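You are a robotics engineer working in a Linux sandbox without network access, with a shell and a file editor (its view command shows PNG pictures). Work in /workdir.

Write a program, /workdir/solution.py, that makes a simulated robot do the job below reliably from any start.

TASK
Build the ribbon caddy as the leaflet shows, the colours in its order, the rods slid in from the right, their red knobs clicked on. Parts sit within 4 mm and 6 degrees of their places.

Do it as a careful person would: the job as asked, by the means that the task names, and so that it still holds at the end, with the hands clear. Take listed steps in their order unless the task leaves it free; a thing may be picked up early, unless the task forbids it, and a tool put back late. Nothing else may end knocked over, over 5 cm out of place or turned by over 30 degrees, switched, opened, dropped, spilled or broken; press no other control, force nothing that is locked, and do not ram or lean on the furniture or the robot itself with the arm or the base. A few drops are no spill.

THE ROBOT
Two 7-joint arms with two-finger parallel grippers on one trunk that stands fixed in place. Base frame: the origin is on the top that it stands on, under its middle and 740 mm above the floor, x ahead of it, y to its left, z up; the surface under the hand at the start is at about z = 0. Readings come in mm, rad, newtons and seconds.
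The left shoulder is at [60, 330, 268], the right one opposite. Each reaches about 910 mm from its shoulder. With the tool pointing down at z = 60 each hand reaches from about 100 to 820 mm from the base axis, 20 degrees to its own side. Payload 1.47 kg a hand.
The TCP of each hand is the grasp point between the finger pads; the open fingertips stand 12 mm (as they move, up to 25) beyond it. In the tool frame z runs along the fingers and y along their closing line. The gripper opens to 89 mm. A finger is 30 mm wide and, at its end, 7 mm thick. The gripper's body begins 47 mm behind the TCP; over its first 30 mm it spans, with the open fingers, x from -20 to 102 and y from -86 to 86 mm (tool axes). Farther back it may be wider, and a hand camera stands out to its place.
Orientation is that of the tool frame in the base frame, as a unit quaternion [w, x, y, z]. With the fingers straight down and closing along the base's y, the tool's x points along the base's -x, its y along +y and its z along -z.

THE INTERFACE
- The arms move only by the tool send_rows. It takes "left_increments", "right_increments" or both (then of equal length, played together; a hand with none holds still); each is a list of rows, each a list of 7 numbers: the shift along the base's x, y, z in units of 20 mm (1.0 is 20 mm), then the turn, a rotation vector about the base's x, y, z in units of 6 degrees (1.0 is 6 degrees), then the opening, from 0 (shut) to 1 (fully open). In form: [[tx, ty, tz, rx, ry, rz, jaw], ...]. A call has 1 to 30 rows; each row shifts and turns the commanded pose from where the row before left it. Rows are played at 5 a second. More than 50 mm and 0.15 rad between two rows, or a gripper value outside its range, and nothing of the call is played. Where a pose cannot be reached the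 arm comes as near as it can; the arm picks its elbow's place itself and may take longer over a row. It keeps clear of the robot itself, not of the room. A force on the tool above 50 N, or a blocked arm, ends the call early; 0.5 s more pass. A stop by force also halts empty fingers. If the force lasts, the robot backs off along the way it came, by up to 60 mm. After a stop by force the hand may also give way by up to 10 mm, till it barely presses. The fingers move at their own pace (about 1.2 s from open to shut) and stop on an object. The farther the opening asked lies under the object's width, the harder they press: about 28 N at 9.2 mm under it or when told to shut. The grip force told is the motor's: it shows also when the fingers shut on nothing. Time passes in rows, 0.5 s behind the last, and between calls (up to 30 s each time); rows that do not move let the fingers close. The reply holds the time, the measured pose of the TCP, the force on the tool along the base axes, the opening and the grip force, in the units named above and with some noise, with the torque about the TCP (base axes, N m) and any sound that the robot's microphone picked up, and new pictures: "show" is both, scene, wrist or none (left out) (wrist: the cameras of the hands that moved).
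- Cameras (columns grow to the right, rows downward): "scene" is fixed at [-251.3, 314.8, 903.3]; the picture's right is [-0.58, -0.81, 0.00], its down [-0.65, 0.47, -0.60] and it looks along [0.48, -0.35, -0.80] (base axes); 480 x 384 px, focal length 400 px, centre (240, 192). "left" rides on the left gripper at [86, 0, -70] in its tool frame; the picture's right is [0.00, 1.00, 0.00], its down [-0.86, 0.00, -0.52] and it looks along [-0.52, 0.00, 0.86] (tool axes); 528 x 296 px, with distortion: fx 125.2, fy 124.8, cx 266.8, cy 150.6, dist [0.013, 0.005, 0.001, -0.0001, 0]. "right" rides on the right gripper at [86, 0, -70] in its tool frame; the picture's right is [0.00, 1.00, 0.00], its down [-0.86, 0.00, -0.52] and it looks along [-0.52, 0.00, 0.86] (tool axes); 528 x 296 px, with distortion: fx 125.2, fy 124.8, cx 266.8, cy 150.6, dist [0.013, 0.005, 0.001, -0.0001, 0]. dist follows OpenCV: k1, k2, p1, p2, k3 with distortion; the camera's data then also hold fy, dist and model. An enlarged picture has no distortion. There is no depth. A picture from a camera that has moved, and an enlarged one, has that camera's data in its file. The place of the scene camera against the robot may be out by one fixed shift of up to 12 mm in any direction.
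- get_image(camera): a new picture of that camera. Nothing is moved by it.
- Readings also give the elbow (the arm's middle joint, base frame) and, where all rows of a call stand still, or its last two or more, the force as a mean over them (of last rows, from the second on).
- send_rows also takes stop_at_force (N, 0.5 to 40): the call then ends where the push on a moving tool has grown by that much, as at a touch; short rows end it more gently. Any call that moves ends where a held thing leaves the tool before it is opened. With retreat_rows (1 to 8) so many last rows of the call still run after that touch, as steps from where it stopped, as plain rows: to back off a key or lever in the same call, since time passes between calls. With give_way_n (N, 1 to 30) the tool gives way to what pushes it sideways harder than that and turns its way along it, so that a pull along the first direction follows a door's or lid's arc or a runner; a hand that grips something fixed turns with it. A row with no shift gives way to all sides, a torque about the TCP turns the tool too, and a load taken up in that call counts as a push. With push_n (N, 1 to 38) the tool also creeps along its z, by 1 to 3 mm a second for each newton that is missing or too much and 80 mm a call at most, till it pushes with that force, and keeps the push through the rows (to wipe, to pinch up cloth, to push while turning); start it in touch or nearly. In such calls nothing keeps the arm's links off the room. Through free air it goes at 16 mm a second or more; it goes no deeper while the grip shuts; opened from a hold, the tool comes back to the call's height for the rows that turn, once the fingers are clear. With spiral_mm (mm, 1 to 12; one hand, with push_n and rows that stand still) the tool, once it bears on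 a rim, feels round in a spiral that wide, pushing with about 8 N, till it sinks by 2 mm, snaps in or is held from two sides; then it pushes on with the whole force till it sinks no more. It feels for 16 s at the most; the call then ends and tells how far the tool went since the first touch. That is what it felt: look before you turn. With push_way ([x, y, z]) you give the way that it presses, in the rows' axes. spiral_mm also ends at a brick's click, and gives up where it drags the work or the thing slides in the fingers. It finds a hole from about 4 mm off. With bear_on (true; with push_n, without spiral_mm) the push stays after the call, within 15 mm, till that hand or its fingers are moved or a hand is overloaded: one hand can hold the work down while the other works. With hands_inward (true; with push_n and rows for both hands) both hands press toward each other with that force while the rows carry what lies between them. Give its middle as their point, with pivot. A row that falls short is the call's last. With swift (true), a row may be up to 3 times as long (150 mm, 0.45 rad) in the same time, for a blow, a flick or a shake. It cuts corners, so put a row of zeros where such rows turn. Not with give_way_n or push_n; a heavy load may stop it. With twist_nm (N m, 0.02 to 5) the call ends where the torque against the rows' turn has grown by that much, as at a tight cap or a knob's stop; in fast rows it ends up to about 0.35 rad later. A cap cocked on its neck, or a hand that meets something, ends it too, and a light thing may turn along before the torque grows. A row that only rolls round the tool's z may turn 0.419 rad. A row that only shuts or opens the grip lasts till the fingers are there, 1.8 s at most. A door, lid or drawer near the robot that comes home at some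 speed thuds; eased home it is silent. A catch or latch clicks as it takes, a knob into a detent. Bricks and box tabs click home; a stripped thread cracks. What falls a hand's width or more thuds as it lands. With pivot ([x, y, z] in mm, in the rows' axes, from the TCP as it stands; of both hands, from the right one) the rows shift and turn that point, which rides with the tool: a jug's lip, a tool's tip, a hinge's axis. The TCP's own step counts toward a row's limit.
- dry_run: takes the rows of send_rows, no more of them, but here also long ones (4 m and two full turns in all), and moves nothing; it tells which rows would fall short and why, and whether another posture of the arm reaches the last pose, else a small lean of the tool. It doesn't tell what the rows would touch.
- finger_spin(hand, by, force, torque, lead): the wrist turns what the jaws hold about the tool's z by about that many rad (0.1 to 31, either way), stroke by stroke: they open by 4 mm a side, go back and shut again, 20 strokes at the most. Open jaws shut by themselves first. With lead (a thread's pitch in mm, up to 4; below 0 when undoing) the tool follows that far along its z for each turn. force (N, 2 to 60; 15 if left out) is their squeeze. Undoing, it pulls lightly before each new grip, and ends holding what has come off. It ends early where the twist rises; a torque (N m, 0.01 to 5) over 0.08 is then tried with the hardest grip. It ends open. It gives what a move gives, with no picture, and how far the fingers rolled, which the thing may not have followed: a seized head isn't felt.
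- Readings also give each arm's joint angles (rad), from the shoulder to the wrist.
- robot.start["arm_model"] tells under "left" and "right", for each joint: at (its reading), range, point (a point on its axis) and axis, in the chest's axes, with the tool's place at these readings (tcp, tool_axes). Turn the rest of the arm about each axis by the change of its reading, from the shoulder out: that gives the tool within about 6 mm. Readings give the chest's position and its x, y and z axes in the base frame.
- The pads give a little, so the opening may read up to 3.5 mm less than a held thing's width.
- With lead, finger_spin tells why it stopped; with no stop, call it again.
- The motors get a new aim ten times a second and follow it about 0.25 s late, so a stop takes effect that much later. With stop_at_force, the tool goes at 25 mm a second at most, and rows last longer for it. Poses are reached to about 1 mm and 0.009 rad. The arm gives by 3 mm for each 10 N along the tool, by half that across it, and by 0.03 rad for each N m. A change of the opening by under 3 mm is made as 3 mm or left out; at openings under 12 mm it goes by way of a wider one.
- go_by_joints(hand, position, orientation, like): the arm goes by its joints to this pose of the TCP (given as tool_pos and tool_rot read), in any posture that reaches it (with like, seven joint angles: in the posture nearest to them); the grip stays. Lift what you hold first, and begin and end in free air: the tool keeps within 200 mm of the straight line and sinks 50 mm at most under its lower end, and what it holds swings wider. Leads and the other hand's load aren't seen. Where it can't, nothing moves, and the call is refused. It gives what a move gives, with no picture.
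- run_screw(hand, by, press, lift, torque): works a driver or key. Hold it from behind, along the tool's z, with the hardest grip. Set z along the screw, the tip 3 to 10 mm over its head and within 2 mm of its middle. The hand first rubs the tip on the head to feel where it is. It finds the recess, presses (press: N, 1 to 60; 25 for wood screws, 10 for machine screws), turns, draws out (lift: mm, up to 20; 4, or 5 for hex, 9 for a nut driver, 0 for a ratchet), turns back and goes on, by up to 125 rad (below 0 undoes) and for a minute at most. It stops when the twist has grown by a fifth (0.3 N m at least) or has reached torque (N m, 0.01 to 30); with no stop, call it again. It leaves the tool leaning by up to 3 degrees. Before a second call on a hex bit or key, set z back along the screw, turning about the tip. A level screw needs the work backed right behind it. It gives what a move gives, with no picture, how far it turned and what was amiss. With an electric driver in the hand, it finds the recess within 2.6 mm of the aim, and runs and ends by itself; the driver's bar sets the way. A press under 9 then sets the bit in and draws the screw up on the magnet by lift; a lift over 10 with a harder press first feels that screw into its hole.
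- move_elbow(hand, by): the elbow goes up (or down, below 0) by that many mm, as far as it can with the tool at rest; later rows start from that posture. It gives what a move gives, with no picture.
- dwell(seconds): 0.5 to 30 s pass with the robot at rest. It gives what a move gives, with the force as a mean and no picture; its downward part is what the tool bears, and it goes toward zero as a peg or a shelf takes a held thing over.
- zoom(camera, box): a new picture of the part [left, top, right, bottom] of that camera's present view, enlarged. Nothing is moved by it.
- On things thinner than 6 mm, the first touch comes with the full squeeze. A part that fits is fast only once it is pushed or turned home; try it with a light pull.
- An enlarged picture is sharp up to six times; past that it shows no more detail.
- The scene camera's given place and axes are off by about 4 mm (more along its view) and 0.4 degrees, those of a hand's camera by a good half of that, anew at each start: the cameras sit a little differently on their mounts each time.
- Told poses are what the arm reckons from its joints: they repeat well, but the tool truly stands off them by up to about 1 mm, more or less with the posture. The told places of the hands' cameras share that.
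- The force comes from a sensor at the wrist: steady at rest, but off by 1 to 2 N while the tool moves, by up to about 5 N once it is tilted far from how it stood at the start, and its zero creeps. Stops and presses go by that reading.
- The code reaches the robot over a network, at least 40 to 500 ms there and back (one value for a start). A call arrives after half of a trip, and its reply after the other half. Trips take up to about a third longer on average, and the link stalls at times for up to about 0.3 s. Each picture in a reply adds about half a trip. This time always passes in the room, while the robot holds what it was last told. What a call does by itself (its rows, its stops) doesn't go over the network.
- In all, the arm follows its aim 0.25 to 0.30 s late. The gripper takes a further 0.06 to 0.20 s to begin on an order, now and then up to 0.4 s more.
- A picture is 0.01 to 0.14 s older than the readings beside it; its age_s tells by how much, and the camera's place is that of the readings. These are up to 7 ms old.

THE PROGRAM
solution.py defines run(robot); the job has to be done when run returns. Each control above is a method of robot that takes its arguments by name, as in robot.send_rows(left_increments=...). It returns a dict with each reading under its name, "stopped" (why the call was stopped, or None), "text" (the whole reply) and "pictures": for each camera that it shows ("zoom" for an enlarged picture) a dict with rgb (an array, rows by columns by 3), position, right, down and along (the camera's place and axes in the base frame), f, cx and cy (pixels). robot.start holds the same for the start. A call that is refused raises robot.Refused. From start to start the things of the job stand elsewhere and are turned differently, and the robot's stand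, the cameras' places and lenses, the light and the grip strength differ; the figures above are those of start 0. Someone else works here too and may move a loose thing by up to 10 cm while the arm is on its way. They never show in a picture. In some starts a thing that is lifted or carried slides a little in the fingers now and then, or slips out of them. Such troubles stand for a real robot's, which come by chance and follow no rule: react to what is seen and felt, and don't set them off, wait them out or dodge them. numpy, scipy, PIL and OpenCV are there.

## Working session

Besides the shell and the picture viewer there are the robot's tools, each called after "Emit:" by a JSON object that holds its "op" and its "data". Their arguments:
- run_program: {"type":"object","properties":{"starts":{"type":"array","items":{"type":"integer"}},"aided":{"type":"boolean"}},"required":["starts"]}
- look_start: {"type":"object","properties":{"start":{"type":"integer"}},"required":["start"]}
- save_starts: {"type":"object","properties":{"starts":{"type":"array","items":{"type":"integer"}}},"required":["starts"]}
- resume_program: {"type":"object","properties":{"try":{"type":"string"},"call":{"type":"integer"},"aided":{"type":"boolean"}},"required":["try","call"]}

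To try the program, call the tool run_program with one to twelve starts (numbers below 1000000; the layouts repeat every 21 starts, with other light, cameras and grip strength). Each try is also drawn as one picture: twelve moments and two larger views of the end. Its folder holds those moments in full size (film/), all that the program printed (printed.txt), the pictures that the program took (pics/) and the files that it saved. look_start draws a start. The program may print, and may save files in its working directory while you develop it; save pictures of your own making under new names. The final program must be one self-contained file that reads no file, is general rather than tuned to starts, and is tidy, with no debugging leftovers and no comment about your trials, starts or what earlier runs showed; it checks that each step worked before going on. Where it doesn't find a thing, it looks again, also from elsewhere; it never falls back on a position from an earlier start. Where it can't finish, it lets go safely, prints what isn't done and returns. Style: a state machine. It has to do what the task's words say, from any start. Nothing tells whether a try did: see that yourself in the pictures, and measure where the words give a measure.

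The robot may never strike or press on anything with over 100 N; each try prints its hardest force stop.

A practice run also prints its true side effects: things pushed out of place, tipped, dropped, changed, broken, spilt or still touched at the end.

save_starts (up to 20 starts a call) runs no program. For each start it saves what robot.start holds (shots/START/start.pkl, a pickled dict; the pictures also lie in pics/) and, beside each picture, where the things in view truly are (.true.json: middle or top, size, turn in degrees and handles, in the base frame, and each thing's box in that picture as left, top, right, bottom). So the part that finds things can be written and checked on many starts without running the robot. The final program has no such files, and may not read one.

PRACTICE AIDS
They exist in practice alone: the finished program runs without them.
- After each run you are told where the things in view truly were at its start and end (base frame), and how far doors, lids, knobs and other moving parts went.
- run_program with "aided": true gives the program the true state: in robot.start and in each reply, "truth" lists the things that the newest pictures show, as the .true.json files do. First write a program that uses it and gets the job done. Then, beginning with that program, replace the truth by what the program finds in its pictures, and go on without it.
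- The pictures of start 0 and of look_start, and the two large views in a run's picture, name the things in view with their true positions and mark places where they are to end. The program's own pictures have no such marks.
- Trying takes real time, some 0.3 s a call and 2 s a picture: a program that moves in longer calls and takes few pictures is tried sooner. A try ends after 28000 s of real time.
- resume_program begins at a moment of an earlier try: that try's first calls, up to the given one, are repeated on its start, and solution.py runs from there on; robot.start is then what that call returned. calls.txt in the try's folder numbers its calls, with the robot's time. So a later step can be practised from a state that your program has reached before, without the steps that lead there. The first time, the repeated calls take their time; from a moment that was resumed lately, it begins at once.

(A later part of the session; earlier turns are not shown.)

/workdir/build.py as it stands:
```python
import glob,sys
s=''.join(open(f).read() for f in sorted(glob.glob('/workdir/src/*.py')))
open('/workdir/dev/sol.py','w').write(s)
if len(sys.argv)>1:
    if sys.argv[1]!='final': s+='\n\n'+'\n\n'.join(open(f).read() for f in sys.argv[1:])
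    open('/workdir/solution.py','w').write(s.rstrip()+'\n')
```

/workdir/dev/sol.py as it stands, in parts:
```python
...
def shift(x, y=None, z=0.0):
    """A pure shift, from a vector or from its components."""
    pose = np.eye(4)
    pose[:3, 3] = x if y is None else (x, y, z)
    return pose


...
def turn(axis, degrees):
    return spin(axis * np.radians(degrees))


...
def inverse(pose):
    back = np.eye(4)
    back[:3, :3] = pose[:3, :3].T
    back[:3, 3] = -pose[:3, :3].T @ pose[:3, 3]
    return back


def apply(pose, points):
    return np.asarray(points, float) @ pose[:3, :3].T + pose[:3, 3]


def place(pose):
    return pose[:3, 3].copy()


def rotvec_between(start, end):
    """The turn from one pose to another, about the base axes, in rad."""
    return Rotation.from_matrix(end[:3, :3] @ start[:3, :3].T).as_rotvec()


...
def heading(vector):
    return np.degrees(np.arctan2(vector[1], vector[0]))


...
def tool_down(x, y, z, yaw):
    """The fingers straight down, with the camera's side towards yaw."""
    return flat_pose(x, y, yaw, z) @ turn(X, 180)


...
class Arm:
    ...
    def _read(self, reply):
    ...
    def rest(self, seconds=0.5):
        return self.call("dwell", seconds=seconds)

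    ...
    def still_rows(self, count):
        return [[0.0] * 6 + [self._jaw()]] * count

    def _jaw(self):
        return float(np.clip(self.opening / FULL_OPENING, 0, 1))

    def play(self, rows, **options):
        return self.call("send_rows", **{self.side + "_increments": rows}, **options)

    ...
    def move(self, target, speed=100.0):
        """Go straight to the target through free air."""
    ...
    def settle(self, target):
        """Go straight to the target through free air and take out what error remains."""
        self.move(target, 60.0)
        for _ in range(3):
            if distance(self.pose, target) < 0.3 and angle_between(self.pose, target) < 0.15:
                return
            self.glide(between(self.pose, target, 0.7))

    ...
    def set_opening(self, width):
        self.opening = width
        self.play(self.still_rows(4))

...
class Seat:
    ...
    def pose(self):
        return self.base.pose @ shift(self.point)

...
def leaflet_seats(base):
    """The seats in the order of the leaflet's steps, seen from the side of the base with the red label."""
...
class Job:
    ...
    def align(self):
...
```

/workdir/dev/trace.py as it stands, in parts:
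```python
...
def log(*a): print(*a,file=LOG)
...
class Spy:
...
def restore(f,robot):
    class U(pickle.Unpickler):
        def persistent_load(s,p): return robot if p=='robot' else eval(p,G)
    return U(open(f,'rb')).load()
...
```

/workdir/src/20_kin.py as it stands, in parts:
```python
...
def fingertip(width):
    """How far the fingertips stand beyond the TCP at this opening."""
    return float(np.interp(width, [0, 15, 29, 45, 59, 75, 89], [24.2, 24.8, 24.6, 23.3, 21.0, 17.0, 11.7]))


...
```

```bash
cd /workdir && cat src/40_view.py src/70_plan.py
```

```text
# ---------------------------------------------------------------------------
# Pictures: colours, outlines and the fitting of poses
# ---------------------------------------------------------------------------

# A colour is told by its tint (log red over blue, log green over the two), once the camera's cast is taken
# out, and by its log brightness over the table's.
TABLE_TINT = np.array([-0.1, 0.0])
# name: hue (the tint's direction), (least, most) strength of the tint, tolerance across it, (least, most) brightness
COLOURS = {
    "table": (180, (0.01, 0.22), 0.06, (-1.0, 0.8)),
    "cream": (6, (0.01, 0.25), 0.06, (-1.2, 1.0)),
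    "beech": (7, (0.27, 0.62), 0.05, (-0.7, 1.0)),
    "oak": (1, (0.38, 1.20), 0.10, (-1.6, 0.8)),
    "walnut": (-4, (0.15, 0.72), 0.07, (-2.2, -0.25)),
    "label": (-29, (0.35, 1.70), 0.16, (-2.4, 0.6)),
    "red": (-29, (0.62, 1.90), 0.17, (-1.8, 0.8)),
    "orange": (2, (0.92, 2.10), 0.16, (-1.2, 0.9)),
    "yellow": (19, (0.70, 2.30), 0.17, (-1.4, 0.9)),
    "green": (94, (0.28, 1.10), 0.22, (-1.8, 0.6)),
    "teal": (154, (0.40, 1.80), 0.20, (-1.8, 0.6)),
    "blue": (189, (0.42, 1.50), 0.16, (-2.0, 0.6)),
    "purple": (251, (0.28, 1.00), 0.18, (-2.0, 0.6)),
    "pink": (-44, (0.22, 0.72), 0.11, (-1.2, 0.9)),
    "white": (6, (0.01, 0.28), 0.08, (-0.9, 1.0)),
    "black": (-3, (-0.05, 0.36), 0.10, (-4.0, -0.72)),
}


def tints(rgb):
    level = np.log(np.asarray(rgb, np.float32) + 6)
    red, green, blue = np.moveaxis(level, -1, 0)
    return np.stack([red - blue, green - (red + blue) / 2, level.max(-1)], -1)


def table_tint(rgb):
    """The tint and brightness of the table, which is the bluest of the pale things in a picture."""
    values = tints(cv2.blur(rgb, (3, 3))[::3, ::3]).reshape(-1, 3)
    pale = (np.abs(values[:, 0]) < 0.6) & (np.abs(values[:, 1]) < 0.15) & (values[:, 2] > np.log(60))
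    values = values[pale] if pale.sum() > 50 else values
    least, most = np.percentile(values[:, 0], [8, 40])
    return np.median(values[(values[:, 0] >= least) & (values[:, 0] <= most)], axis=0)


def within(value, least, most, softness):
    return np.clip(0.5 + np.minimum(value - least, most - value) / softness, 0, 1)


def camera_pose(picture):
    pose = shift(picture["position"])
    axes = np.c_[picture["right"], picture["down"], picture["along"]]
    pose[:3, :3] = Rotation.from_matrix(axes).as_matrix()
    return pose


class Offset:
    """How a camera truly stands off its told pose, with the doubt about that along and about its axes."""

    MOUNT, POSTURE = (1.5, 1.5, 2.0, 0.2, 0.2, 0.2), (1.0, 1.0, 1.0, 0.1, 0.1, 0.1)

    def __init__(self, spread):
        self.pose, self.doubt = np.eye(4), np.diag(np.square(spread))


class View:
    """An enlarged picture from a hand's camera, with the grippers as they stood."""

    def __init__(self, picture, arm, offset=None):
        self.arm, self.rgb = arm, np.ascontiguousarray(picture["rgb"])
        self.smooth = cv2.GaussianBlur(self.rgb.astype(np.float32), (0, 0), 0.7)
        self.focal, self.centre = picture["f"], np.array([picture["cx"], picture["cy"]]) - 0.5
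        self.told_camera = camera_pose(picture)
        self.offset = offset or Offset(Offset.POSTURE)
        self.brightness = table_tint(self.rgb)[2]
        self.grippers = [arm.gripper(), arm.other.gripper()]

    @property
    def camera(self):
        return self.told_camera @ self.arm.mount.pose @ self.offset.pose

    def project(self, points):
        """Pixels and depths of points; those behind the camera land far outside the picture."""
        local = apply(inverse(self.camera), points)
        depth = np.maximum(local[..., 2], 1e-3)
        return self.focal * local[..., :2] / depth[..., None] + self.centre, depth

    def rays(self, pixels):
        return np.c_[(pixels - self.centre) / self.focal, np.ones(len(pixels))] @ self.camera[:3, :3].T

    def shows(self, pixels, border=0):
        return ((pixels >= border) & (pixels <= np.array(self.rgb.shape[1::-1]) - 1 - border)).all(-1)

    def sample(self, pixels):
        """The colours at a two-dimensional array of pixels."""
        pixels = np.clip(pixels, -10, 2000).astype(np.float32)
        return cv2.remap(self.smooth, pixels, None, cv2.INTER_LINEAR, borderMode=cv2.BORDER_REPLICATE)

    def likeness(self, rgb, colour):
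        """From 0 to 1: how well these values of the picture agree with the colour."""
        hue, (least, most), across, (darkest, brightest) = COLOURS[colour]
        values = tints(rgb)
        seen = values[..., :2] - (self.arm.table_tint - TABLE_TINT)
        way = turn(Z, hue)[:2, 0]
        return (within(seen @ way, least, most, 0.03 + 0.12 * most)
                * within(seen @ (-way[1], way[0]), -across, across, 0.6 * across)
                * within(values[..., 2] - self.brightness, darkest, brightest, 0.25))

    def unhidden(self, points, things):
        """Which points no gripper and none of the things hides."""
        free = np.ones(len(points), bool)
        for thing in self.grippers + list(things):
            free &= thing.hit(place(self.camera), points) > 0.995
        return free

    def open_pixels(self, things):
        """1 where the picture shows the room and 0 where it shows a gripper or one of the things."""
        height, width = self.rgb.shape[:2]
        pixels = np.mgrid[2:height:4, 2:width:4][::-1].transpose(1, 2, 0)
        free = self.unhidden(place(self.camera) + 1000 * self.rays(pixels.reshape(-1, 2)), things)
        return cv2.resize(free.reshape(pixels.shape[:2]).astype(np.float32), (width, height))

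    def surface(self, thing, others):
        """How well the picture agrees with the thing's colour, at a spread of the spots where the thing should show."""
        eye, points = place(self.camera), apply(thing.pose, thing.shape.inner)
        points = eye + np.minimum(thing.hit(eye, points), 1)[:, None] * (points - eye)
        points = points[np.linalg.norm(apply(inverse(thing.pose), points)[:, 1:], axis=1) >= thing.shape.hub]
        pixels = self.project(points)[0]
        pixels = pixels[self.shows(pixels) & self.unhidden(points, [other for other in others if other is not thing])]
        return self.likeness(self.sample(pixels[None])[0], thing.colour) if len(pixels) else np.zeros(0)

    def outline(self, thing, others):
        """Points of the thing's outline that should show here, with their pixels, outward normals and mm a pixel."""
        shape, eye = thing.shape, place(self.camera)
        sight = shape.points - apply(inverse(thing.pose), eye)
        rim = ((shape.first_faces * sight).sum(1) < 0) != ((shape.second_faces * sight).sum(1) < 0)
        outward = unit(np.cross(shape.tangents[rim], sight[rim]))
        outward *= np.sign((outward * (shape.first_faces + shape.second_faces)[rim]).sum(1))[:, None]
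        points, outward = apply(thing.pose, shape.points[rim]), outward @ thing.pose[:3, :3].T
        pixels, depth = self.project(points)
        along = unit(self.project(points + shape.tangents[rim] @ thing.pose[:3, :3].T)[0] - pixels)
        normals = along[:, ::-1] * (1, -1)
        normals *= np.sign((normals * (self.project(points + outward)[0] - pixels)).sum(1))[:, None]
        keep = self.shows(pixels, 4) & np.isinf(thing.hit(eye, points + 0.3 * outward))
        keep &= np.isinf(thing.hit(eye, points + 1.5 * outward))
        for side in (-1.0, 1.0):
            keep[keep] = self.unhidden((points + side * outward)[keep], others)
        return points[keep], pixels[keep], normals[keep], depth[keep] / self.focal

    def edges(self, pixels, normals, reach, colour):
        """How far out along each normal the colour ends, within reach, in pixels; NaN where it does not."""
        span = int(min(reach.max(), 60)) + 5
        steps = np.arange(-span, span + 0.1, 0.5)
        lines = pixels[:, None] + steps[None, :, None] * normals[:, None]
        along = (normals[:, ::-1] * (1, -1))[:, None]
        profile = np.mean([self.sample(lines + k * along) for k in (-1.5, 0, 1.5)], axis=0)
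        like = ndimage.uniform_filter1d(self.likeness(profile, colour), 3, axis=1)
        slope = np.linalg.norm(ndimage.gaussian_filter1d(profile, 1.5, axis=1, order=1), axis=2)
        before, after = np.roll(slope, 1, 1), np.roll(slope, -1, 1)
        score = np.roll(like, 5, 1) * (1.25 - np.roll(like, -5, 1)) * np.sqrt(np.maximum(slope - 0.5, 0))
        score *= (slope >= before) & (slope > after) & (np.abs(steps) <= np.minimum(reach, span - 4)[:, None])
        best = (np.arange(len(pixels)), (score * (1 - 0.5 * (steps / reach[:, None]) ** 2)).argmax(1))
        fine = 0.25 * (after - before)[best] / np.maximum((2 * slope - before - after)[best], 1e-6)
        return np.where(score[best] > 0.25, steps[best[1]] + fine, np.nan)


class Match:
    """A thing's outline in one view, each point paired with the plane of sight through the edge found for it."""

    def __init__(self, view, thing, others, reach):
        self.view, self.thing = view, thing
        points, pixels, normals, scale = view.outline(thing, [other for other in others if other is not thing])
        self.expected = len(points)
        out = view.edges(pixels, normals, np.maximum(reach / scale, 2.0), thing.colour) if len(points) else scale
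        found = np.isfinite(out)
        pixels, normals = (pixels + out[:, None] * normals)[found], normals[found]
        planes = unit(np.cross(view.rays(pixels), view.rays(pixels + normals[:, ::-1] * (1, -1))))
        self.points = apply(inverse(thing.pose), points[found])
        self.planes = planes @ view.camera[:3, :3]
        self.noise = 0.1 + 0.5 * scale[found]

    def misses(self):
        """The points and the planes' normals in the base frame, and how far each point is off its plane."""
        points, planes = apply(self.thing.pose, self.points), self.planes @ self.view.camera[:3, :3].T
        return points, planes, ((points - place(self.view.camera)) * planes).sum(1)


SWELL = 0.25


def twist_pose(twist):
    return shift(twist[:3]) @ spin(np.radians(twist[3:]))


def twist_slopes(frame, points, planes):
    """How the misses grow with shifts along and turns about the axes of a frame."""
    axes = frame[:3, :3]
    return np.c_[planes @ axes, np.radians(np.cross(points - place(frame), planes) @ axes)]


def fit(doubts, views, others=(), reach=6.0, offsets=()):
    """Move things till their outlines lie on the edges in the views.

    doubts holds for each thing the covariance of its pose, along and about its own axes through its middle. The
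    given offsets of cameras are corrected as well. Gives for each thing the share of its outline that was found
    where it now stands.
    """
    unknowns = [*doubts, *offsets]
    columns = {one: slice(6 * k, 6 * k + 6) for k, one in enumerate(unknowns)}
    total = np.zeros(6 * len(unknowns))
    doubt = block_diag(*doubts.values(), *(offset.doubt for offset in offsets))
    stiffness = np.linalg.inv(doubt + 1e-8 * np.eye(len(total)))
    reaches = [reach] + [reach * 0.55 ** k for k in range(8) if reach * 0.55 ** k > 1.5] + [1.5]
    for width in reaches:
        matches = [Match(view, thing, others, width) for view in views for thing in doubts]
        for softness in (0.5 * width, 0.25 * width, 0.1 * width, 0.0):
            normal, pull = stiffness.copy(), stiffness @ total
            for match in matches:
                points, planes, miss = match.misses()
                slopes = np.zeros((len(miss), len(total)))
                frame = match.thing.pose @ shift(match.thing.shape.middle)
                slopes[:, columns[match.thing]] = twist_slopes(frame, points, planes)
                for offset in (match.view.offset, match.view.arm.mount):
                    if offset in columns:
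                        slopes[:, columns[offset]] = -twist_slopes(match.view.camera, points, planes)
                weight = 1 / (1 + (miss / (match.noise + softness)) ** 2) / (2 * match.noise) ** 2
                # Blur may swell or shrink a whole outline a little, which must not pass for a change of distance.
                swell, firmness = weight @ slopes, weight.sum() + 1 / SWELL ** 2
                normal += slopes.T @ (weight[:, None] * slopes) - np.outer(swell, swell) / firmness
                pull += slopes.T @ (weight * miss) - swell * (weight @ miss) / firmness
            step = -np.linalg.solve(normal, pull)
            total += step
            for thing in doubts:
                middle = thing.shape.middle
                thing.pose = thing.pose @ shift(middle) @ twist_pose(step[columns[thing]]) @ shift(-middle)
            for offset in offsets:
                offset.pose = offset.pose @ twist_pose(step[columns[offset]])
    return {thing: sum((np.abs(m.misses()[2]) < 0.4 + 2 * m.noise).sum() for m in matches if m.thing is thing)
            / max(sum(m.expected for m in matches if m.thing is thing), 20) for thing in doubts}


def fill(thing, views, others):
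    """The share of the thing's visible surface that has its colour."""
    values = np.concatenate([view.surface(thing, others) for view in views])
    return float(values.sum() / max(len(values), 10))


# ---------------------------------------------------------------------------
# Planning: which hand takes a part, by which grip, and where it can be put
# ---------------------------------------------------------------------------

CARRY_HEIGHT = 108.0


def hover_over(tool, rise):
    """Where the open fingers come from and go back to: higher by rise, in the plane of their pads."""
    closing = tool[:3, 1]
    way = Z - closing * closing[2] - 0.5 * tool[:3, 2]
    return shift(way * rise / way[2]) @ tool


class Plan:
    """One hand's move of one part: the grip, as turned at either end, and the postures on the way in there."""

    def __init__(self, part, goal, arm, grip, turns, postures):
        self.part, self.goal, self.arm, self.grip = part, goal, arm, grip
        self.first_turn, self.last_turn = turns
        self.pick_postures, self.put_postures = postures

    def grasp(self):
        return self.part.pose @ self.first_turn @ self.grip.pose

    def hover(self):
        return hover_over(self.grasp(), CARRY_HEIGHT - self.part.lowest())

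    def tool(self, back):
        """The tool's pose that has the held part this far short of its goal."""
        return shift(-back * self.goal.way) @ self.goal.pose @ self.last_turn @ inverse(self.part.in_hand)


class Planner:
    MOST_SLANT = 66.0

    def __init__(self, room):
        self.room = room

    def pick_postures(self, arm, part, grip, tool):
        poses = [between(hover_over(tool, CARRY_HEIGHT - part.lowest()), tool, share) for share in (0, 0.5, 0.8, 1)]
        fits = all(self.room.hand_fits(pose, grip.opening, [part]) for pose in poses[::-1])
        return self.room.reach(arm, poses) if fits else None

    def put_postures(self, arm, part, grip, tool, goal):
        entry = shift(-goal.run * goal.way) @ tool
        lowest = apply(shift(-goal.run * goal.way) @ goal.pose, part.shape.corners)[:, 2].min()
        poses = [shift(0, 0, CARRY_HEIGHT + 8 - lowest) @ entry]
        poses += [between(entry, tool, share) for share in np.linspace(0, 1, 2 + int(goal.run / 70))]
        fits = all(self.room.hand_fits(pose, grip.width + 5, [part], part.kind is BARS) for pose in poses[::-1])
        return self.room.reach(arm, poses) if fits else None

    @staticmethod
    def strain(joints):
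        """A cost for postures that are near a limit or hold the elbow out."""
        return 10 * abs(joints[2]) + 30 * max(abs(joints[6]) - 2.4, 0) + 60 * max(joints[3] - 2.9, 0)

    def plan(self, part, goal, arms=None):
        """The easiest plan that takes the part to the goal in one grip, or None."""
        turns, options = part.kind.turns, []
        for grip in part.kind.grips:
            firsts, lasts = ([(slant(pose @ one @ grip.pose), k) for k, one in enumerate(turns)
                              if slant(pose @ one @ grip.pose) < self.MOST_SLANT] for pose in (part.pose, goal.pose))
            for arm in arms or self.room.arms:
                stretch = sum(abs(np.linalg.norm((place(pose) - arm.kinematics.shoulder)[:2]) - 380) / 20
                              for pose in (part.pose, goal.pose))
                options += [(stretch + grip.penalty + first_slant + 1.2 * last_slant, arm, grip, first, last)
                            for first_slant, first in firsts for last_slant, last in lasts]

        @functools.cache
        def pick(arm, grip, k):
            return self.pick_postures(arm, part, grip, part.pose @ turns[k] @ grip.pose)

        @functools.cache
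        def put(arm, grip, k):
            return self.put_postures(arm, part, grip, goal.pose @ turns[k] @ grip.pose, goal)

        best, least = None, np.inf
        for cost, arm, grip, first, last in sorted(options, key=lambda option: option[0]):
            if cost < least and put(arm, grip, last) and pick(arm, grip, first):
                postures = pick(arm, grip, first), put(arm, grip, last)
                start, end = postures[0][-1], postures[1][-1]
                cost += self.strain(start) + self.strain(end) + 2 * abs(start[6] - end[6])
                if cost < least:
                    best, least = Plan(part, goal, arm, grip, (turns[first], turns[last]), postures), cost
        return best

    def free_spots(self, part, poses, gap):
        """Those of the poses at which the part would stand clear of all else, each with the room around it."""
        for pose in poses:
            balls = moved_balls(pose, part.shape.balls)
            room = self.room.gap(balls, [part], table=False)
            if room > gap:
                yield pose, room

    def base_spots(self, base):
        """Where to build, best first: the label towards the robot, within easy reach of both hands."""
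        def cost(pose, room):
            x, y, _ = place(pose)
            return (abs(x - 345) / 3 + abs(y - 20) / 8 + abs(wrap(heading(pose[:3, 1])))
                    + 2 * max(35 - room, 0) + 35 * (pose is not base.pose))

        poses = [flat_pose(x, y, yaw) for x in range(230, 410, 15) for y in range(-220, 241, 15)
                 for yaw in (-105, -90, -75)]
        poses += [base.pose] if abs(heading(base.pose[:3, 1])) < 20 else []
        return [pose for pose, _ in sorted(self.free_spots(base, poses, 6), key=lambda spot: cost(*spot))]

    def relay(self, part, seat, arms):
        """A plan that puts the part down where one grip can take it on to its seat, or None."""
        stance = part.kind.stance[0]
        stance = shift(0, 0, -apply(stance, part.shape.corners)[:, 2].min()) @ stance
        poses = [flat_pose(x, y, yaw) @ stance for x in range(150, 480, 30) for y in range(-400, 401, 30)
                 for yaw in (0, 90)]
        handy = np.mean([arm.kinematics.shoulder for arm in arms], axis=0) * (0, 0.4, 0) + (380, 0, 0)
        spots = sorted(self.free_spots(part, poses, 30),
                       key=lambda spot: np.linalg.norm(place(spot[0]) - handy) - 3 * min(spot[1], 70))
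        present = part.pose
        for pose, _ in spots[:40]:
            part.pose = pose
            onward = self.plan(part, seat, arms)
            part.pose = present
            plan = onward and self.plan(part, Spot(pose))
            if plan:
                return plan
        return None
```

```bash
cd /workdir && cat src/55_room.py src/45_find.py; cat dev/trace.py dev/x2.py
```

```text
# ---------------------------------------------------------------------------
# Keeping clear: which postures are free, and the ways between them
# ---------------------------------------------------------------------------

class Room:
    """The two arms and what stands on the table."""

    SWIVELS = (0.0, 0.5, -0.5)
    TRAVEL_GAP = 14.0

    def __init__(self, robot):
        self.left, self.right = self.arms = Arm(robot, "left"), Arm(robot, "right")
        self.left.other, self.right.other = self.right, self.left
        self.things = []

    def known(self):
        return [thing for thing in self.things if thing.pose is not None]

    def gap(self, balls, spare=(), table=True):
        """The least room between the balls and the table or what stands on it, other than the spared things."""
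        least = (balls[:, 2] - balls[:, 3]).min() if table else 100.0
        for thing in self.known():
            if thing not in (*spare, self.left.load, self.right.load):
                if (np.linalg.norm(balls[:, :3] - thing.middle(), axis=1) - balls[:, 3]).min() < (
                        least + thing.shape.radius):
                    least = min(least, thing.gap(balls))
        return least

    def hand_fits(self, pose, width, spare=(), may_touch=False):
        """Whether the hand has room to work at this pose."""
        return (self.gap(moved_balls(pose, body_balls(width)), spare) > 5
                and self.gap(moved_balls(pose, finger_balls(width)), spare) > (-5 if may_touch else 0.3))

    @staticmethod
    def arm_balls(arm, joints):
        """The balls of the links, and those of the hand with what it holds."""
        links, tool = arm.kinematics.balls(joints)
        hand = hand_balls(arm.width)
        if arm.load:
            hand = np.vstack([hand, moved_balls(arm.load.in_hand, arm.load.shape.balls)])
        return links, moved_balls(tool, hand)

    def own_slack(self, arm, joints):
        """The room to spare between the arm and itself, the post and the things on the table."""
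        links, hand = self.arm_balls(arm, joints)
        forearm = np.vstack(links[4:])
        camera = moved_balls(arm.kinematics.tool_pose(joints), CAMERA_BALL)
        fixed = np.vstack([POST_BALLS, arm.other.kinematics.links[0]])
        return min(ball_gap(hand, np.vstack(links[:4])) - 15, ball_gap(np.vstack(links[5:]), np.vstack(links[:2])) - 15,
                   ball_gap(camera, forearm) - 15, ball_gap(np.vstack([*links[2:], hand]), fixed) - 20,
                   self.gap(forearm) - 25)

    def mutual_slack(self, arm, joints, other_joints):
        """The room to spare between the two arms."""
        links, hand = self.arm_balls(arm, joints)
        other_links, other_hand = self.arm_balls(arm.other, other_joints)
        return ball_gap(np.vstack([*links[1:], hand]), np.vstack([*other_links[1:], other_hand])) - 25

    def slack(self, arm, joints):
        """The room to spare all round, were the arm to pass through this posture at speed."""
        return min(self.gap(self.arm_balls(arm, joints)[1]) - self.TRAVEL_GAP, self.own_slack(arm, joints),
                   self.mutual_slack(arm, joints, arm.other.joints))

    def reach(self, arm, poses):
        """Postures in which the arm can pass straight through these poses, or None."""
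        kinematics = arm.kinematics
        for swivel in self.SWIVELS:
            for joints in kinematics.postures(poses[-1], swivel):
                postures = []
                for pose in poses[::-1]:
                    joints = kinematics.follow(joints, pose)
                    if joints is None or min(self.own_slack(arm, joints),
                                             self.mutual_slack(arm, joints, arm.other.parked)) < 3:
                        break
                    postures.insert(0, joints)
                else:
                    return postures
        return None

    def route(self, arm, goal):
        """Postures that lead to the goal along free straight lines between joint angles, or None."""
        kinematics, start = arm.kinematics, arm.joints
        stops = [start, goal]
        for joints in (start, goal):
            stops.append(kinematics.follow(joints, shift(0, 0, 110) @ kinematics.tool_pose(joints)))
        stops += [np.r_[joints[0], -0.45, 0, 2.1, 0, 1.5, joints[6]] for joints in (start, goal)]
        least = min(0.0, self.slack(arm, start) - 3)

        @functools.cache
        def is_open(first, second):
            if stops[first] is None or stops[second] is None:
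                return False
            count = int((np.abs(stops[second] - stops[first]) * (14, 14, 14, 14, 9, 9, 5)).max()) + 2
            return all(self.slack(arm, joints) > least for joints in np.linspace(stops[second], stops[first], count))

        for way in ((), (2,), (3,), (2, 3), (4,), (5,), (4, 5), (2, 5), (4, 3), (2, 4, 5), (4, 5, 3), (2, 4, 5, 3)):
            if all(is_open(*leg) for leg in itertools.pairwise((0, *way, 1))):
                return [stops[stop] for stop in (*way, 1)]
        return None

    def travel(self, arm, goal, then=()):
        """Go to a posture; the other arm first leaves if it is in the way of that or of the postures to come."""
        apart = all(self.mutual_slack(arm, joints, arm.other.joints) > 0 for joints in (goal, *then))
        route = self.route(arm, goal) if apart else None
        if route is None and not arm.other.load:
            self.park(arm.other)
            route = self.route(arm, goal)
        self.drive(arm, route)

    def park(self, arm):
        self.drive(arm, self.route(arm, arm.parked))

    @staticmethod
    def drive(arm, route):
        if route is None:
            raise Setback(f"there is no free way for the {arm.side} arm")
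        for joints in route:
            if np.abs(joints - arm.joints).max() > 0.02:
                arm.swing(joints)


# ---------------------------------------------------------------------------
# Finding things on the table
# ---------------------------------------------------------------------------

def plane_doubt(normal, within_plane, across, tilt):
    """The doubt, along and about a thing's axes, if it can only slide and turn in the plane with this normal."""
    along = np.outer(normal, normal)
    flat = np.eye(3) - along
    return block_diag(within_plane ** 2 * flat + across ** 2 * along, tilt ** 2 * flat + within_plane ** 2 * along)


def level_doubt(thing, within_plane=6.0, across=0.5, tilt=0.0):
    return plane_doubt(thing.pose[2, :3], within_plane, across, tilt)


class Chart:
    """A map of part of the table as from above, merged from several views."""

    CELL = 2.0

    def __init__(self, views, low, high, screens=()):
        """The screens are things that hide the table and are left out of the map."""
        self.views = views
        self.grid = np.mgrid[low[0]:high[0]:self.CELL, low[1]:high[1]:self.CELL, 0:1][..., 0].transpose(1, 2, 0)
        self.open = [view.open_pixels(screens) for view in views]
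        self.allowed = np.ones(self.grid.shape[:2], bool)

    def layer(self, colour, height):
        """How much each cell looks like the colour in all the views, were it at this height."""
        points = self.grid + height * Z
        total, weights = np.zeros(points.shape[:2]), np.full(points.shape[:2], 1e-4)
        for view, open_pixels in zip(self.views, self.open):
            pixels = np.clip(view.project(points)[0], -10, 2000).astype(np.float32)
            weight = cv2.remap(open_pixels, pixels, None, cv2.INTER_NEAREST)
            weight = weight * unit(points - place(view.camera))[..., 2] ** 4
            like = view.likeness(view.smooth, colour).astype(np.float32)
            total += weight * cv2.remap(like, pixels, None, cv2.INTER_LINEAR, borderMode=cv2.BORDER_REPLICATE)
            weights += weight
        return (total / weights).astype(np.float32) ** 2

    def spots(self, shape, colour, stance, height, count):
        """The poses, best first, where a slice through the shape in this stance best matches the colour."""
        layer = self.layer(colour, height)
        centred = shift(-apply(stance, shape.middle) * (1, 1, 0)) @ stance
        half = int(shape.radius / self.CELL) + 8
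        cells = np.mgrid[-half:half + 1, -half:half + 1, 0:1][..., 0].transpose(1, 2, 0) * self.CELL + height * Z
        inside = shape.holds(apply(inverse(centred), cells))
        away = ndimage.distance_transform_edt(~inside) * self.CELL
        ring = (away > 3) & (away < 13)
        stencil = (inside / inside.sum() - 0.7 * ring / ring.sum()).astype(np.float32)
        best, best_yaw = np.zeros_like(layer), np.zeros_like(layer)
        for yaw in np.arange(0, 180, np.clip(300 / shape.radius, 2.5, 15)):
            turned = cv2.warpAffine(stencil, cv2.getRotationMatrix2D((half, half), yaw, 1), stencil.shape)
            score = cv2.filter2D(layer, -1, turned, borderType=cv2.BORDER_CONSTANT)
            best_yaw[score > best] = yaw
            best = np.maximum(best, score)
        best *= self.allowed
        spots = []
        yaws = (0, 180) if shape.radius > 50 else (0, 40, -40, 90, 180)
        while len(spots) < len(yaws) * count and best.max() > 0.15:
            cell = np.unravel_index(best.argmax(), best.shape)
            level = flat_pose(*self.grid[cell][:2], best_yaw[cell])
            spots += [level @ turn(Z, yaw) @ centred for yaw in yaws]
            extent = np.abs(cells[inside][:, :2]).max(0) + 8
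            best[(np.abs(apply(inverse(level), self.grid)[..., :2]) < extent).all(-1)] = 0
        return spots

    def nearest_views(self, point):
        showing = [view for view in self.views if view.shows(view.project(point)[0])]
        return sorted(showing, key=lambda view: np.linalg.norm(place(view.camera) - point))[:3]

    def merit(self, thing, others, reach):
        """Fit the thing on its level, and tell from 0 to 1 how well the pictures bear it out."""
        views = self.nearest_views(thing.middle())
        if not views:
            return 0.0
        return fit({thing: level_doubt(thing)}, views, others, reach)[thing] * fill(thing, views, others)

    def find(self, shape, colour, stances, count, others=()):
        """Up to count poses of things of this shape and colour, each with its merit, best first."""
        found = []
        for stance, height in stances:
            for pose in self.spots(shape, colour, stance, height, count + 2):
                thing = Thing(colour, shape, colour, pose)
                found.append((self.merit(thing, others, 8), thing))
        distinct = []
        for merit, thing in sorted(found, key=lambda entry: -entry[0]):
            inner = apply(thing.pose, shape.inner)
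            rivals = [*others, *(other for _, other in distinct)]
            if all(other.shape.holds(apply(inverse(other.pose), inner)).mean() < 0.15 for other in rivals):
                distinct.append((merit, thing))
        return [(merit, thing.pose) for merit, thing in distinct[:count]]


import pickle,time,os,sys,traceback,io
np.set_printoptions(precision=2,suppress=True,linewidth=200)
CFG=eval(open('/workdir/dev/cfg.txt').read())
LOG=open('log.txt','w',buffering=1);N=[0];CALLS=[0];LAST={}
def log(*a): print(*a,file=LOG)
def tw(T): return np.r_[T[:3,3],np.degrees(rotvec_between(np.eye(4),T))]
def dbg(view,things,others,name):
    k=2;im=cv2.resize(view.rgb[...,::-1],None,fx=k,fy=k,interpolation=cv2.INTER_CUBIC)
    for t in things:
        P,px,n,sc=view.outline(t,[o for o in others if o is not t])
        if not len(P): continue
        out=view.edges(px,n,np.maximum(2/sc,2),t.colour)
        for p,o,s in zip(px,out,sc):
            c=(255,0,255) if np.isnan(o) else (0,255,0) if abs(o*s)<0.3+0.5*s else (0,0,255)
            cv2.circle(im,tuple(np.round(((p+.5)*k-.5)*16).astype(int)),18,c,-1,cv2.LINE_AA,4)
    N[0]+=1;cv2.imwrite('d%03d.jpg'%N[0],im)
    pickle.dump(dict(rgb=view.rgb,camera=view.camera,f=view.focal,c=view.centre,things=[(t.name,t.colour,t.pose) for t in things]),open('d%03d.pkl'%N[0],'wb'))
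    return N[0]
class Spy:
    def __init__(s,r): s.r=r;s.start=r.start;s.Refused=r.Refused
    def __getattr__(s,n):
        def f(**k):
            try: r=getattr(s.r,n)(**k)
            except s.Refused as e:
                log("   REFUSED",n,e,k.get("like") and np.array(k["like"]));raise
            CALLS[0]+=1
            if r.get('truth'): LAST['truth']=r['truth']
            if 'time_s' in r: LAST['t']=r['time_s']
            odd=[l for l in r['text'].split('\n') if l and not l.startswith(('time_s','left_','right_','chest','left joints','right joints','every row','stopped in row'))] if n!='zoom' else []
            st=r['stopped'] if r['stopped'] and 'as much as was asked' not in r['stopped'] else ''
            if odd or st: log('   TEXT',CALLS[0],n,st,odd)
            return r
        return f
def wrapm(cls,name,after):
    old=getattr(cls,name)
    def f(self,*a,**k):
        g=after(self,*a,**k);next(g)
        try: r=old(self,*a,**k)
        except Exception as e:
            try: g.send(e)
            except StopIteration: pass
            raise
        try: g.send(r)
        except StopIteration: pass
        return r
    setattr(cls,name,f)
def t_feel(a,target,force,*x,**k):
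    r=yield
    log('   feel',a.side,force,'N short',r if isinstance(r,Exception) else round(r,1),'off',tw(inverse(target)@a.pose),'F',a.force,'w',a.width)
wrapm(Arm,'feel',t_feel)
_fit=fit
def fit(doubts,views,*a,**k):
    r=_fit(doubts,views,*a,**k);LAST['fit']=r;return r
def t_confirm(e,part,view,*x,**k):
    old=part.pose;r=yield
    log('   confirm',part.name,'%.2f fill %.2f'%(LAST['fit'].get(part,-1),fill(part,[view],e.in_sight())),tw(inverse(old)@part.pose),'d',dbg(view,[part],e.in_sight(),''))
wrapm(Eyes,'confirm',t_confirm)
def t_measure(e,part,base,doubt,views,*x,**k):
    op,ob=part.pose,base.pose;r=yield
    r=LAST['fit']
    log('   measure base %.2f'%r.get(base,-1),tw(inverse(ob)@base.pose),'part %.2f fill %.2f'%(r.get(part,-1),fill(part,views,e.in_sight())),tw(inverse(op)@part.pose),'rel',place(inverse(base.pose)@part.pose),'d',[dbg(v,[base,part],e.in_sight(),'') for v in views])
wrapm(Eyes,'measure',t_measure)
def t_cfind(c,shape,colour,*x,**k):
    r=yield
    if not isinstance(r,Exception): log('   find',colour,len(c.views),' | '.join('%.2f %s'%(m,apply(p,shape.middle).round()) for m,p in r))
wrapm(Chart,'find',t_cfind)
G=globals()
class P(pickle.Pickler):
    def persistent_id(s,o):
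        if isinstance(o,Spy): return 'robot'
        if isinstance(o,(Kind,Shape)) or (isinstance(o,type) and G.get(o.__name__) is o and o is not Rotation):
            for k,v in G.items():
                if v is o: return k
        if isinstance(o,Grip):
            for k,v in G.items():
                if isinstance(v,Kind) and o in v.grips: return '%s.grips[%d]'%(k,v.grips.index(o))
        if isinstance(o,State): return 'State.'+o.name
def restore(f,robot):
    class U(pickle.Unpickler):
        def persistent_load(s,p): return robot if p=='robot' else eval(p,G)
    return U(open(f,'rb')).load()
def run(robot):
    robot=Spy(robot)
    if robot.start['time_s']>1:
        job,state,CALLS[0]=restore(CFG['resume'],robot)
        for a in job.room.arms: a._read(robot.start)
    else:
        job,state=Job(robot),State.SURVEY
        if CFG.get('seats'): job.seats=[job.seats[i] for i in CFG['seats']]
    if 'hook' in G: hook(job,robot)
    while state is not State.DONE:
        if state.name in CFG.get('dump',('CHOOSE','FIND_PARTS','RECOVER','CLICK_KNOB','SLIDE_ROD','SLOT_BAR','ALIGN')):
            v=job.eyes.views
            if state.name not in('FIND_PARTS','RECOVER'): job.eyes.views=[]
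            try: P(open('s%04d_%s.pkl'%(CALLS[0],state.name),'wb')).dump((job,state,CALLS[0]))
            except Exception as e: log('nodump',e)
            job.eyes.views=v
        if state.name==CFG.get('stop'): break
        t0=time.process_time();log('[%d %.0fs] %s'%(CALLS[0],LAST.get('t',0),state.name));sb=job.setback
        new=job.step(state)
        if job.setback is not sb: log('  !!',state.name,job.setback)
        if time.process_time()-t0>5: log('   cpu %.0f'%(time.process_time()-t0))
        p=job.plan
        if state is State.CHOOSE and new is State.APPROACH:
            log('  PLAN',p.part.name,p.part.middle().round(),'->',getattr(p.goal,'name','spot'),place(p.goal.pose).round(),p.arm.side,'grip',p.part.kind.grips.index(p.grip),'slant %.0f/%.0f'%(slant(p.grasp()),slant(p.goal.pose@p.last_turn@p.grip.pose)),p.pick_postures[-1],p.put_postures[-1])
        if state is State.VERIFY and LAST.get('truth') and p.part.pose is not None:
            t=min(LAST['truth'],key=lambda t:np.linalg.norm(t['centre']-p.part.middle()));log('   truth',t['name'],t['centre']-p.part.middle(),t['yaw'],t['tilt'])
        if state is State.FIND_PARTS and not os.path.exists('layout.pkl'): pickle.dump(((job.eyes.low[1]+job.eyes.high[1])/2,[(t.kind.name,t.colour,t.pose) for t in [job.base]+job.parts]),open('layout.pkl','wb'))
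        state=new
    log('END',CALLS[0],LAST.get('t'),'missing',[s.name for s in job.seats if not s.part])

_li=Lost.__init__
Lost.__init__=lambda s,p,*h: _li(s,p,*h) if h else Setback.__init__(s,p)
def run(robot):
    robot=Spy(robot)
    job,state,CALLS[0]=restore('/workdir/runs/014_start4/s0428_ALIGN.pkl',robot)
    for a in job.room.arms: a._read(robot.start)
    for s,t in zip(job.seats,leaflet_seats(job.base)): s.point=t.point
    plan=job.plan;arm=plan.arm;room=job.room;L=room.left;part=plan.part
    room.park(L);arm.move(shift(0,0,55)@plan.tool(262));P0=arm.pose.copy()
    for k in range(12):
        arm.play([[0,.2,0,0,0,0,0]]*4+arm.still_rows(2*(k>5)),stop_at_force=5);log(place(arm.pose)-place(P0)-(0,16*(k+1),0),np.degrees(rotvec_between(P0,arm.pose)))
    for k in range(3):
        arm.play(arm.still_rows(2));log('still',place(arm.pose)-place(P0)-(0,16*12,0),np.degrees(rotvec_between(P0,arm.pose)))
    arm.move(P0)
    def T(back,dy,dz,ty,tz):
        tip=back-130;zt=np.interp(tip,[-110,-101,-88],[52.5,51.7,50.0]);lev=max(109-tip,100)
        return job.base.pose@shift(109,39+dy,52.5+dz)@turn(Y,-np.degrees((52.5-zt)/lev)+tz)@turn(Z,ty)@shift(6+back,0,0)@plan.last_turn@inverse(plan.part.in_hand)
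    def tr():
        r=robot.get_image(camera='left');B=inverse(job.base.pose)
        log('    ',*[(t['name'][:6],apply(B,t['centre']).round(1).tolist(),t['tilt']) for t in r['truth'] if 60>apply(B,t['centre'])[1]>-10])
    def path(a,b,o,f,step=4):
        bs=np.linspace(a,b,int(abs(a-b)/step)+2)[1:];p=arm.pose
        for k in range(0,len(bs),28):
            rows=[]
            for x in bs[k:k+28]:
                t=T(x,*o);rows.append([*((place(t)-place(p))/20),*(np.degrees(rotvec_between(p,t))/6),0]);p=t
            if arm.play(rows+arm.still_rows(2),stop_at_force=f)['stopped']: break
        return place(inverse(job.base.pose)@plan.part.pose)[0]-115
    for o in ((0,0,0,0),(0,0.7,0,0),(0,1.4,0,0),(0,-.7,0,0),(1,0.5,0,0),(-1,0.5,0,0)):
        job.align()
        arm.settle(T(252,*o))
        b=path(252,-2,o,2.5);log(o,'reached',b);tr()
        for k in range(6):
            b=path(b,256,o,3)
            if b>250: break
            log('   stuck back',b)
        else: break
```

```bash
cd /workdir && ls runs | tail -20; ls runs/023_*; cat runs/023_*/log.txt | tail -40; ls start0/pics
```

```text
012_start3
012_start5
013_start1
014_start0
014_start1
014_start17
014_start2
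014_start4
014_start6
014_start8
014_start9
015_start4
016_start4
017_start4
018_start4
019_start4
020_start4
021_start4
022_start4
023_start4
calls.txt
d001.jpg
d001.pkl
d002.jpg
d002.pkl
d003.jpg
d003.pkl
d004.jpg
d004.pkl
d005.jpg
d005.pkl
d006.jpg
d006.pkl
film
film.png
log.txt
pics
printed.txt
solution.py
[-0.1  0.4 -0.6] [0. 0. 0.]
[ 0.7  0.2 -0.4] [0. 0. 0.]
[0.1 0.3 0.3] [0. 0. 0.]
[ 0.5  0.3 -0.3] [ 0.16  0.   -0.  ]
[0.1 0.8 0.2] [0. 0. 0.]
[-0.2  0.3 -0.2] [0. 0. 0.]
[ 0.6  0.4 -0.7] [0. 0. 0.]
[ 0.5 -0.1 -0.5] [ 0.16  0.   -0.  ]
[ 0.8  0.1 -0.6] [ 0.16  0.   -0.  ]
[ 0.   0.6 -0.6] [0. 0. 0.]
[ 0.6  0.2 -0.5] [0. 0. 0.]
[ 0.4  0.2 -0.6] [ 0.16  0.   -0.  ]
still [ 0.4  0.2 -0.6] [ 0.16  0.   -0.  ]
still [ 0.4  0.1 -0.6] [ 0.16  0.   -0.  ]
still [ 0.4  0.1 -0.6] [ 0.16  0.   -0.  ]
   measure base 0.94 [-0.   -0.04  0.06  0.01  0.02  0.01] part 0.90 fill 0.78 [ 0.96 -1.04  1.1  -0.   -0.6  -0.25] rel [377.48  37.33  54.35] d [1, 2, 3]
(0, 0, 0, 0) reached 66.86917446977145
   TEXT 467 get_image  ['taken']
     ('caddy ', [0.4, 0.6, 20.0], 0) ('end pa', [-108.6, -0.4, 46.0], 0) ('end pa', [111.4, 0.6, 46.0], 3) ('satin ', [-75.2, 39.3, 51.0], 90) ('satin ', [-36.2, 39.0, 52.0], 91) ('satin ', [1.8, 39.6, 51.0], 90) ('satin ', [37.8, 39.3, 51.0], 90) ('satin ', [76.8, 38.9, 51.0], 90) ('reel r', [68.8, 40.0, 53.0], 90)
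   stuck back 118.53476946568179
   stuck back 119.69959830646548
   stuck back 131.24665855004724
   stuck back 132.28552024023475
   stuck back 134.07089963960857
   measure base 0.77 [ 2.12  0.2  -0.01 -0.   -0.02 -0.31] part 0.93 fill 0.85 [-0.08  0.15 -0.69 -0.    0.25  0.15] rel [374.75  40.48  52.02] d [4, 5, 6]
(0, 0.7, 0, 0) reached 44.0936647624892
   TEXT 491 get_image  ['taken']
     ('caddy ', [1.3, 0.4, 20.0], 0) ('end pa', [-107.7, -0.2, 46.0], 0) ('end pa', [110.3, -0.0, 46.0], 0) ('satin ', [-74.5, 39.7, 51.0], 90) ('satin ', [-37.5, 39.5, 51.0], 90) ('satin ', [2.5, 39.4, 51.0], 90) ('satin ', [38.5, 39.2, 51.0], 90) ('satin ', [77.5, 39.1, 51.0], 90) ('reel r', [46.5, 39.2, 52.0], 90)
   stuck back 49.89328979960487
   stuck back 54.093647789813076
   stuck back 61.52481117118555
   stuck back 71.21198621865733
   stuck back 124.5270786158967
   stuck back 126.11055915146346
000_left.json
000_left.png
000_right.json
000_right.png
000_scene.json
000_scene.png
```

View /workdir/start0/pics/000_scene.png

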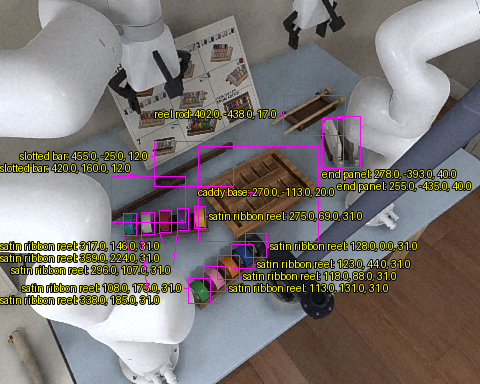

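```bash
cd /workdir && cat > dev/x2.py <<'EOF'
def run(robot):
    robot=Spy(robot)
    job,state,CALLS[0]=restore('/workdir/runs/014_start4/s0428_ALIGN.pkl',robot)
    for a in job.room.arms: a._read(robot.start)
    for s,t in zip(job.seats,leaflet_seats(job.base)): s.point=t.point
    plan=job.plan;arm=plan.arm;room=job.room;L=room.left;part=plan.part
    H=part.in_hand.copy()
    job.align()
    B=job.base.pose;Bi=inverse(B);R=Bi[:3,:3]
    for h in (H,part.in_hand): log('head,tip',apply(Bi@arm.pose@h,[(0,0,0),(-245,0,0)]).round(1).tolist())
    log('tool x',R@arm.pose[:3,0],'z',R@arm.pose[:3,2])
    old=apply(Bi@arm.pose@H,[(0,0,0),(-245,0,0)]);new=apply(Bi@part.pose,[(0,0,0),(-245,0,0)])
    d=(old-new)[:,2]
    part.in_hand=inverse(arm.pose)@B@shift(new[0]+(0,0,d[0]))@turn(Y,np.degrees((d[1]-d[0])/245))@shift(-new[0])@Bi@part.pose
    log('mixed',apply(Bi@arm.pose@part.in_hand,[(0,0,0),(-245,0,0)]).round(1).tolist())
    def T(back,dy=0,dz=0,zt=50.3):
        tip=back-130;lev=max(109-tip,90)
        return B@shift(109,39+dy,52.4+dz)@turn(Y,-np.degrees((52.4-zt)/lev))@shift(6+back,0,0)@plan.last_turn@inverse(plan.part.in_hand)
    def tr():
        r=robot.get_image(camera='left')
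        log('       ',*['%s%s/%s'%(t['name'][0],apply(Bi,t['centre']).round(0).astype(int).tolist(),t['tilt']) for t in r['truth'] if 60>apply(Bi,t['centre'])[1]>-10])
    def rel(p,t,n=1):
        return [[*((place(t)-place(p))/20/n),*(np.degrees(rotvec_between(p,t))/6/n),arm._jaw()]]*n
    arm.settle(T(252));arm.rest(1);F0,M0=arm.force,arm.moment
    for k in range(3): arm.rest(0.5);log('rest',R@(arm.force-F0),R@(arm.moment-M0)*1000)
    b=252
    while b>75:
        arm.play(rel(T(b),T(b-6),2)+arm.still_rows(4));b-=6
        F,M=R@(arm.force-F0),R@(arm.moment-M0)*1000
        log(b,'e',(R@(place(arm.pose)-place(T(b)))).round(1),'F',F.round(1),'M',M.round(0))
        if abs(F[0])>0.8 or b%36==0: tr()
        if F[0]>4: break
    arm.load=None;arm.set_opening(34);tr()
    arm.move(shift(0,0,45)@arm.pose);arm.set_opening(0)
    yaw=heading(R@arm.pose[:3,0]);yaw=0 if abs(yaw)<90 else 180
    Q=lambda back,z=0: B@tool_down(115+back+20+15,39,52.3-6+fingertip(0)+z,yaw)
    arm.move(Q(b+8,40));arm.settle(Q(b+8));arm.rest(1);F0,M0=arm.force,arm.moment;b+=8
    while b>-4:
        arm.play(rel(Q(b),Q(b-3),2)+arm.still_rows(4));b-=3
        F,M=R@(arm.force-F0),R@(arm.moment-M0)*1000
        log(b,'e',(R@(place(arm.pose)-place(Q(b)))).round(1),'F',F.round(1))
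        if abs(F[0])>0.8 or b%18<3: tr()
        if F[0]>4: break
EOF
python3 build.py dev/trace.py dev/x2.py; grep -n "def fingertip" -A6 src/20_kin.py
```

```text
9:def fingertip(width):
10-    """How far the fingertips stand beyond the TCP at this opening."""
11-    return float(np.interp(width, [0, 15, 29, 45, 59, 75, 89], [24.2, 24.8, 24.6, 23.3, 21.0, 17.0, 11.7]))
12-
13-
14-def ball_row(start, end, radius, count):
15-    """Balls (x, y, z, radius) evenly along a line."""
```

Emit:
{"op": "resume_program", "data": {"try": "014_start4", "call": 440, "aided": true}}

```text
start 4: the program ran to its end; ended at 1042 s after 95 calls; force stops 0; side effects: rc rod0 is still touched; picture: runs/024_start4/film.png
truly, at the start (base frame, mm): caddy base middle [252.0, -131.0, 20.0], turned 89.0 degrees; end panel middle [260.0, -377.0, 40.0], turned -20.0 degrees; slotted bar middle [421.0, 198.0, 12.0], turned -94.0 degrees; end panel middle [243.0, -422.0, 40.0], turned -20.0 degrees; slotted bar middle [476.0, 133.0, 12.0], turned -82.0 degrees; satin ribbon reel middle [306.0, 204.0, 31.0], turned -180.0 degrees; satin ribbon reel middle [178.0, 140.0, 31.0], turned -179.0 degrees; satin ribbon reel middle [306.0, 116.0, 31.0], turned -180.0 degrees; satin ribbon reel middle [176.0, 228.0, 31.0], turned -179.0 degrees; satin ribbon reel middle [306.0, 292.0, 31.0], turned -180.0 degrees; satin ribbon reel middle [179.0, 96.0, 31.0], turned -179.0 degrees; satin ribbon reel middle [306.0, 160.0, 31.0], turned -180.0 degrees; satin ribbon reel middle [177.0, 184.0, 31.0], turned -179.0 degrees; satin ribbon reel middle [306.0, 248.0, 31.0], turned -180.0 degrees; satin ribbon reel middle [180.0, 52.0, 31.0], turned -179.0 degrees; reel rod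 middle [411.0, -345.0, 17.0], turned 176.0 degrees
truly, at the end (base frame, mm): caddy base middle [246.0, -144.0, 20.0], turned -90.0 degrees; end panel middle [244.0, -35.0, 46.0], turned 0.0 degrees; end panel middle [247.0, -250.0, 46.0], turned 1.0 degrees; slotted bar middle [476.0, 133.0, 12.0], turned -82.0 degrees; satin ribbon reel middle [206.0, -68.0, 51.0], turned -180.0 degrees; satin ribbon reel middle [206.0, -107.0, 51.0], turned 0.0 degrees; satin ribbon reel middle [207.0, -145.0, 51.0], turned -179.0 degrees; satin ribbon reel middle [207.0, -183.0, 51.0], turned -179.0 degrees; satin ribbon reel middle [207.0, -221.0, 51.0], turned 0.0 degrees; satin ribbon reel middle [284.0, -68.0, 51.0], turned 0.0 degrees; satin ribbon reel middle [284.0, -107.0, 51.0], turned -179.0 degrees; satin ribbon reel middle [285.0, -144.0, 51.0], turned 0.0 degrees; satin ribbon reel middle [285.0, -181.0, 51.0], turned 0.0 degrees; satin ribbon reel middle [285.0, -220.0, 51.0], turned 0.0 degrees; reel rod middle [285.0, -143.0, 52.0], turned 179.0 degrees; reel rod middle [466.0, -349.0, 17.0], turned 176.0 degrees
```

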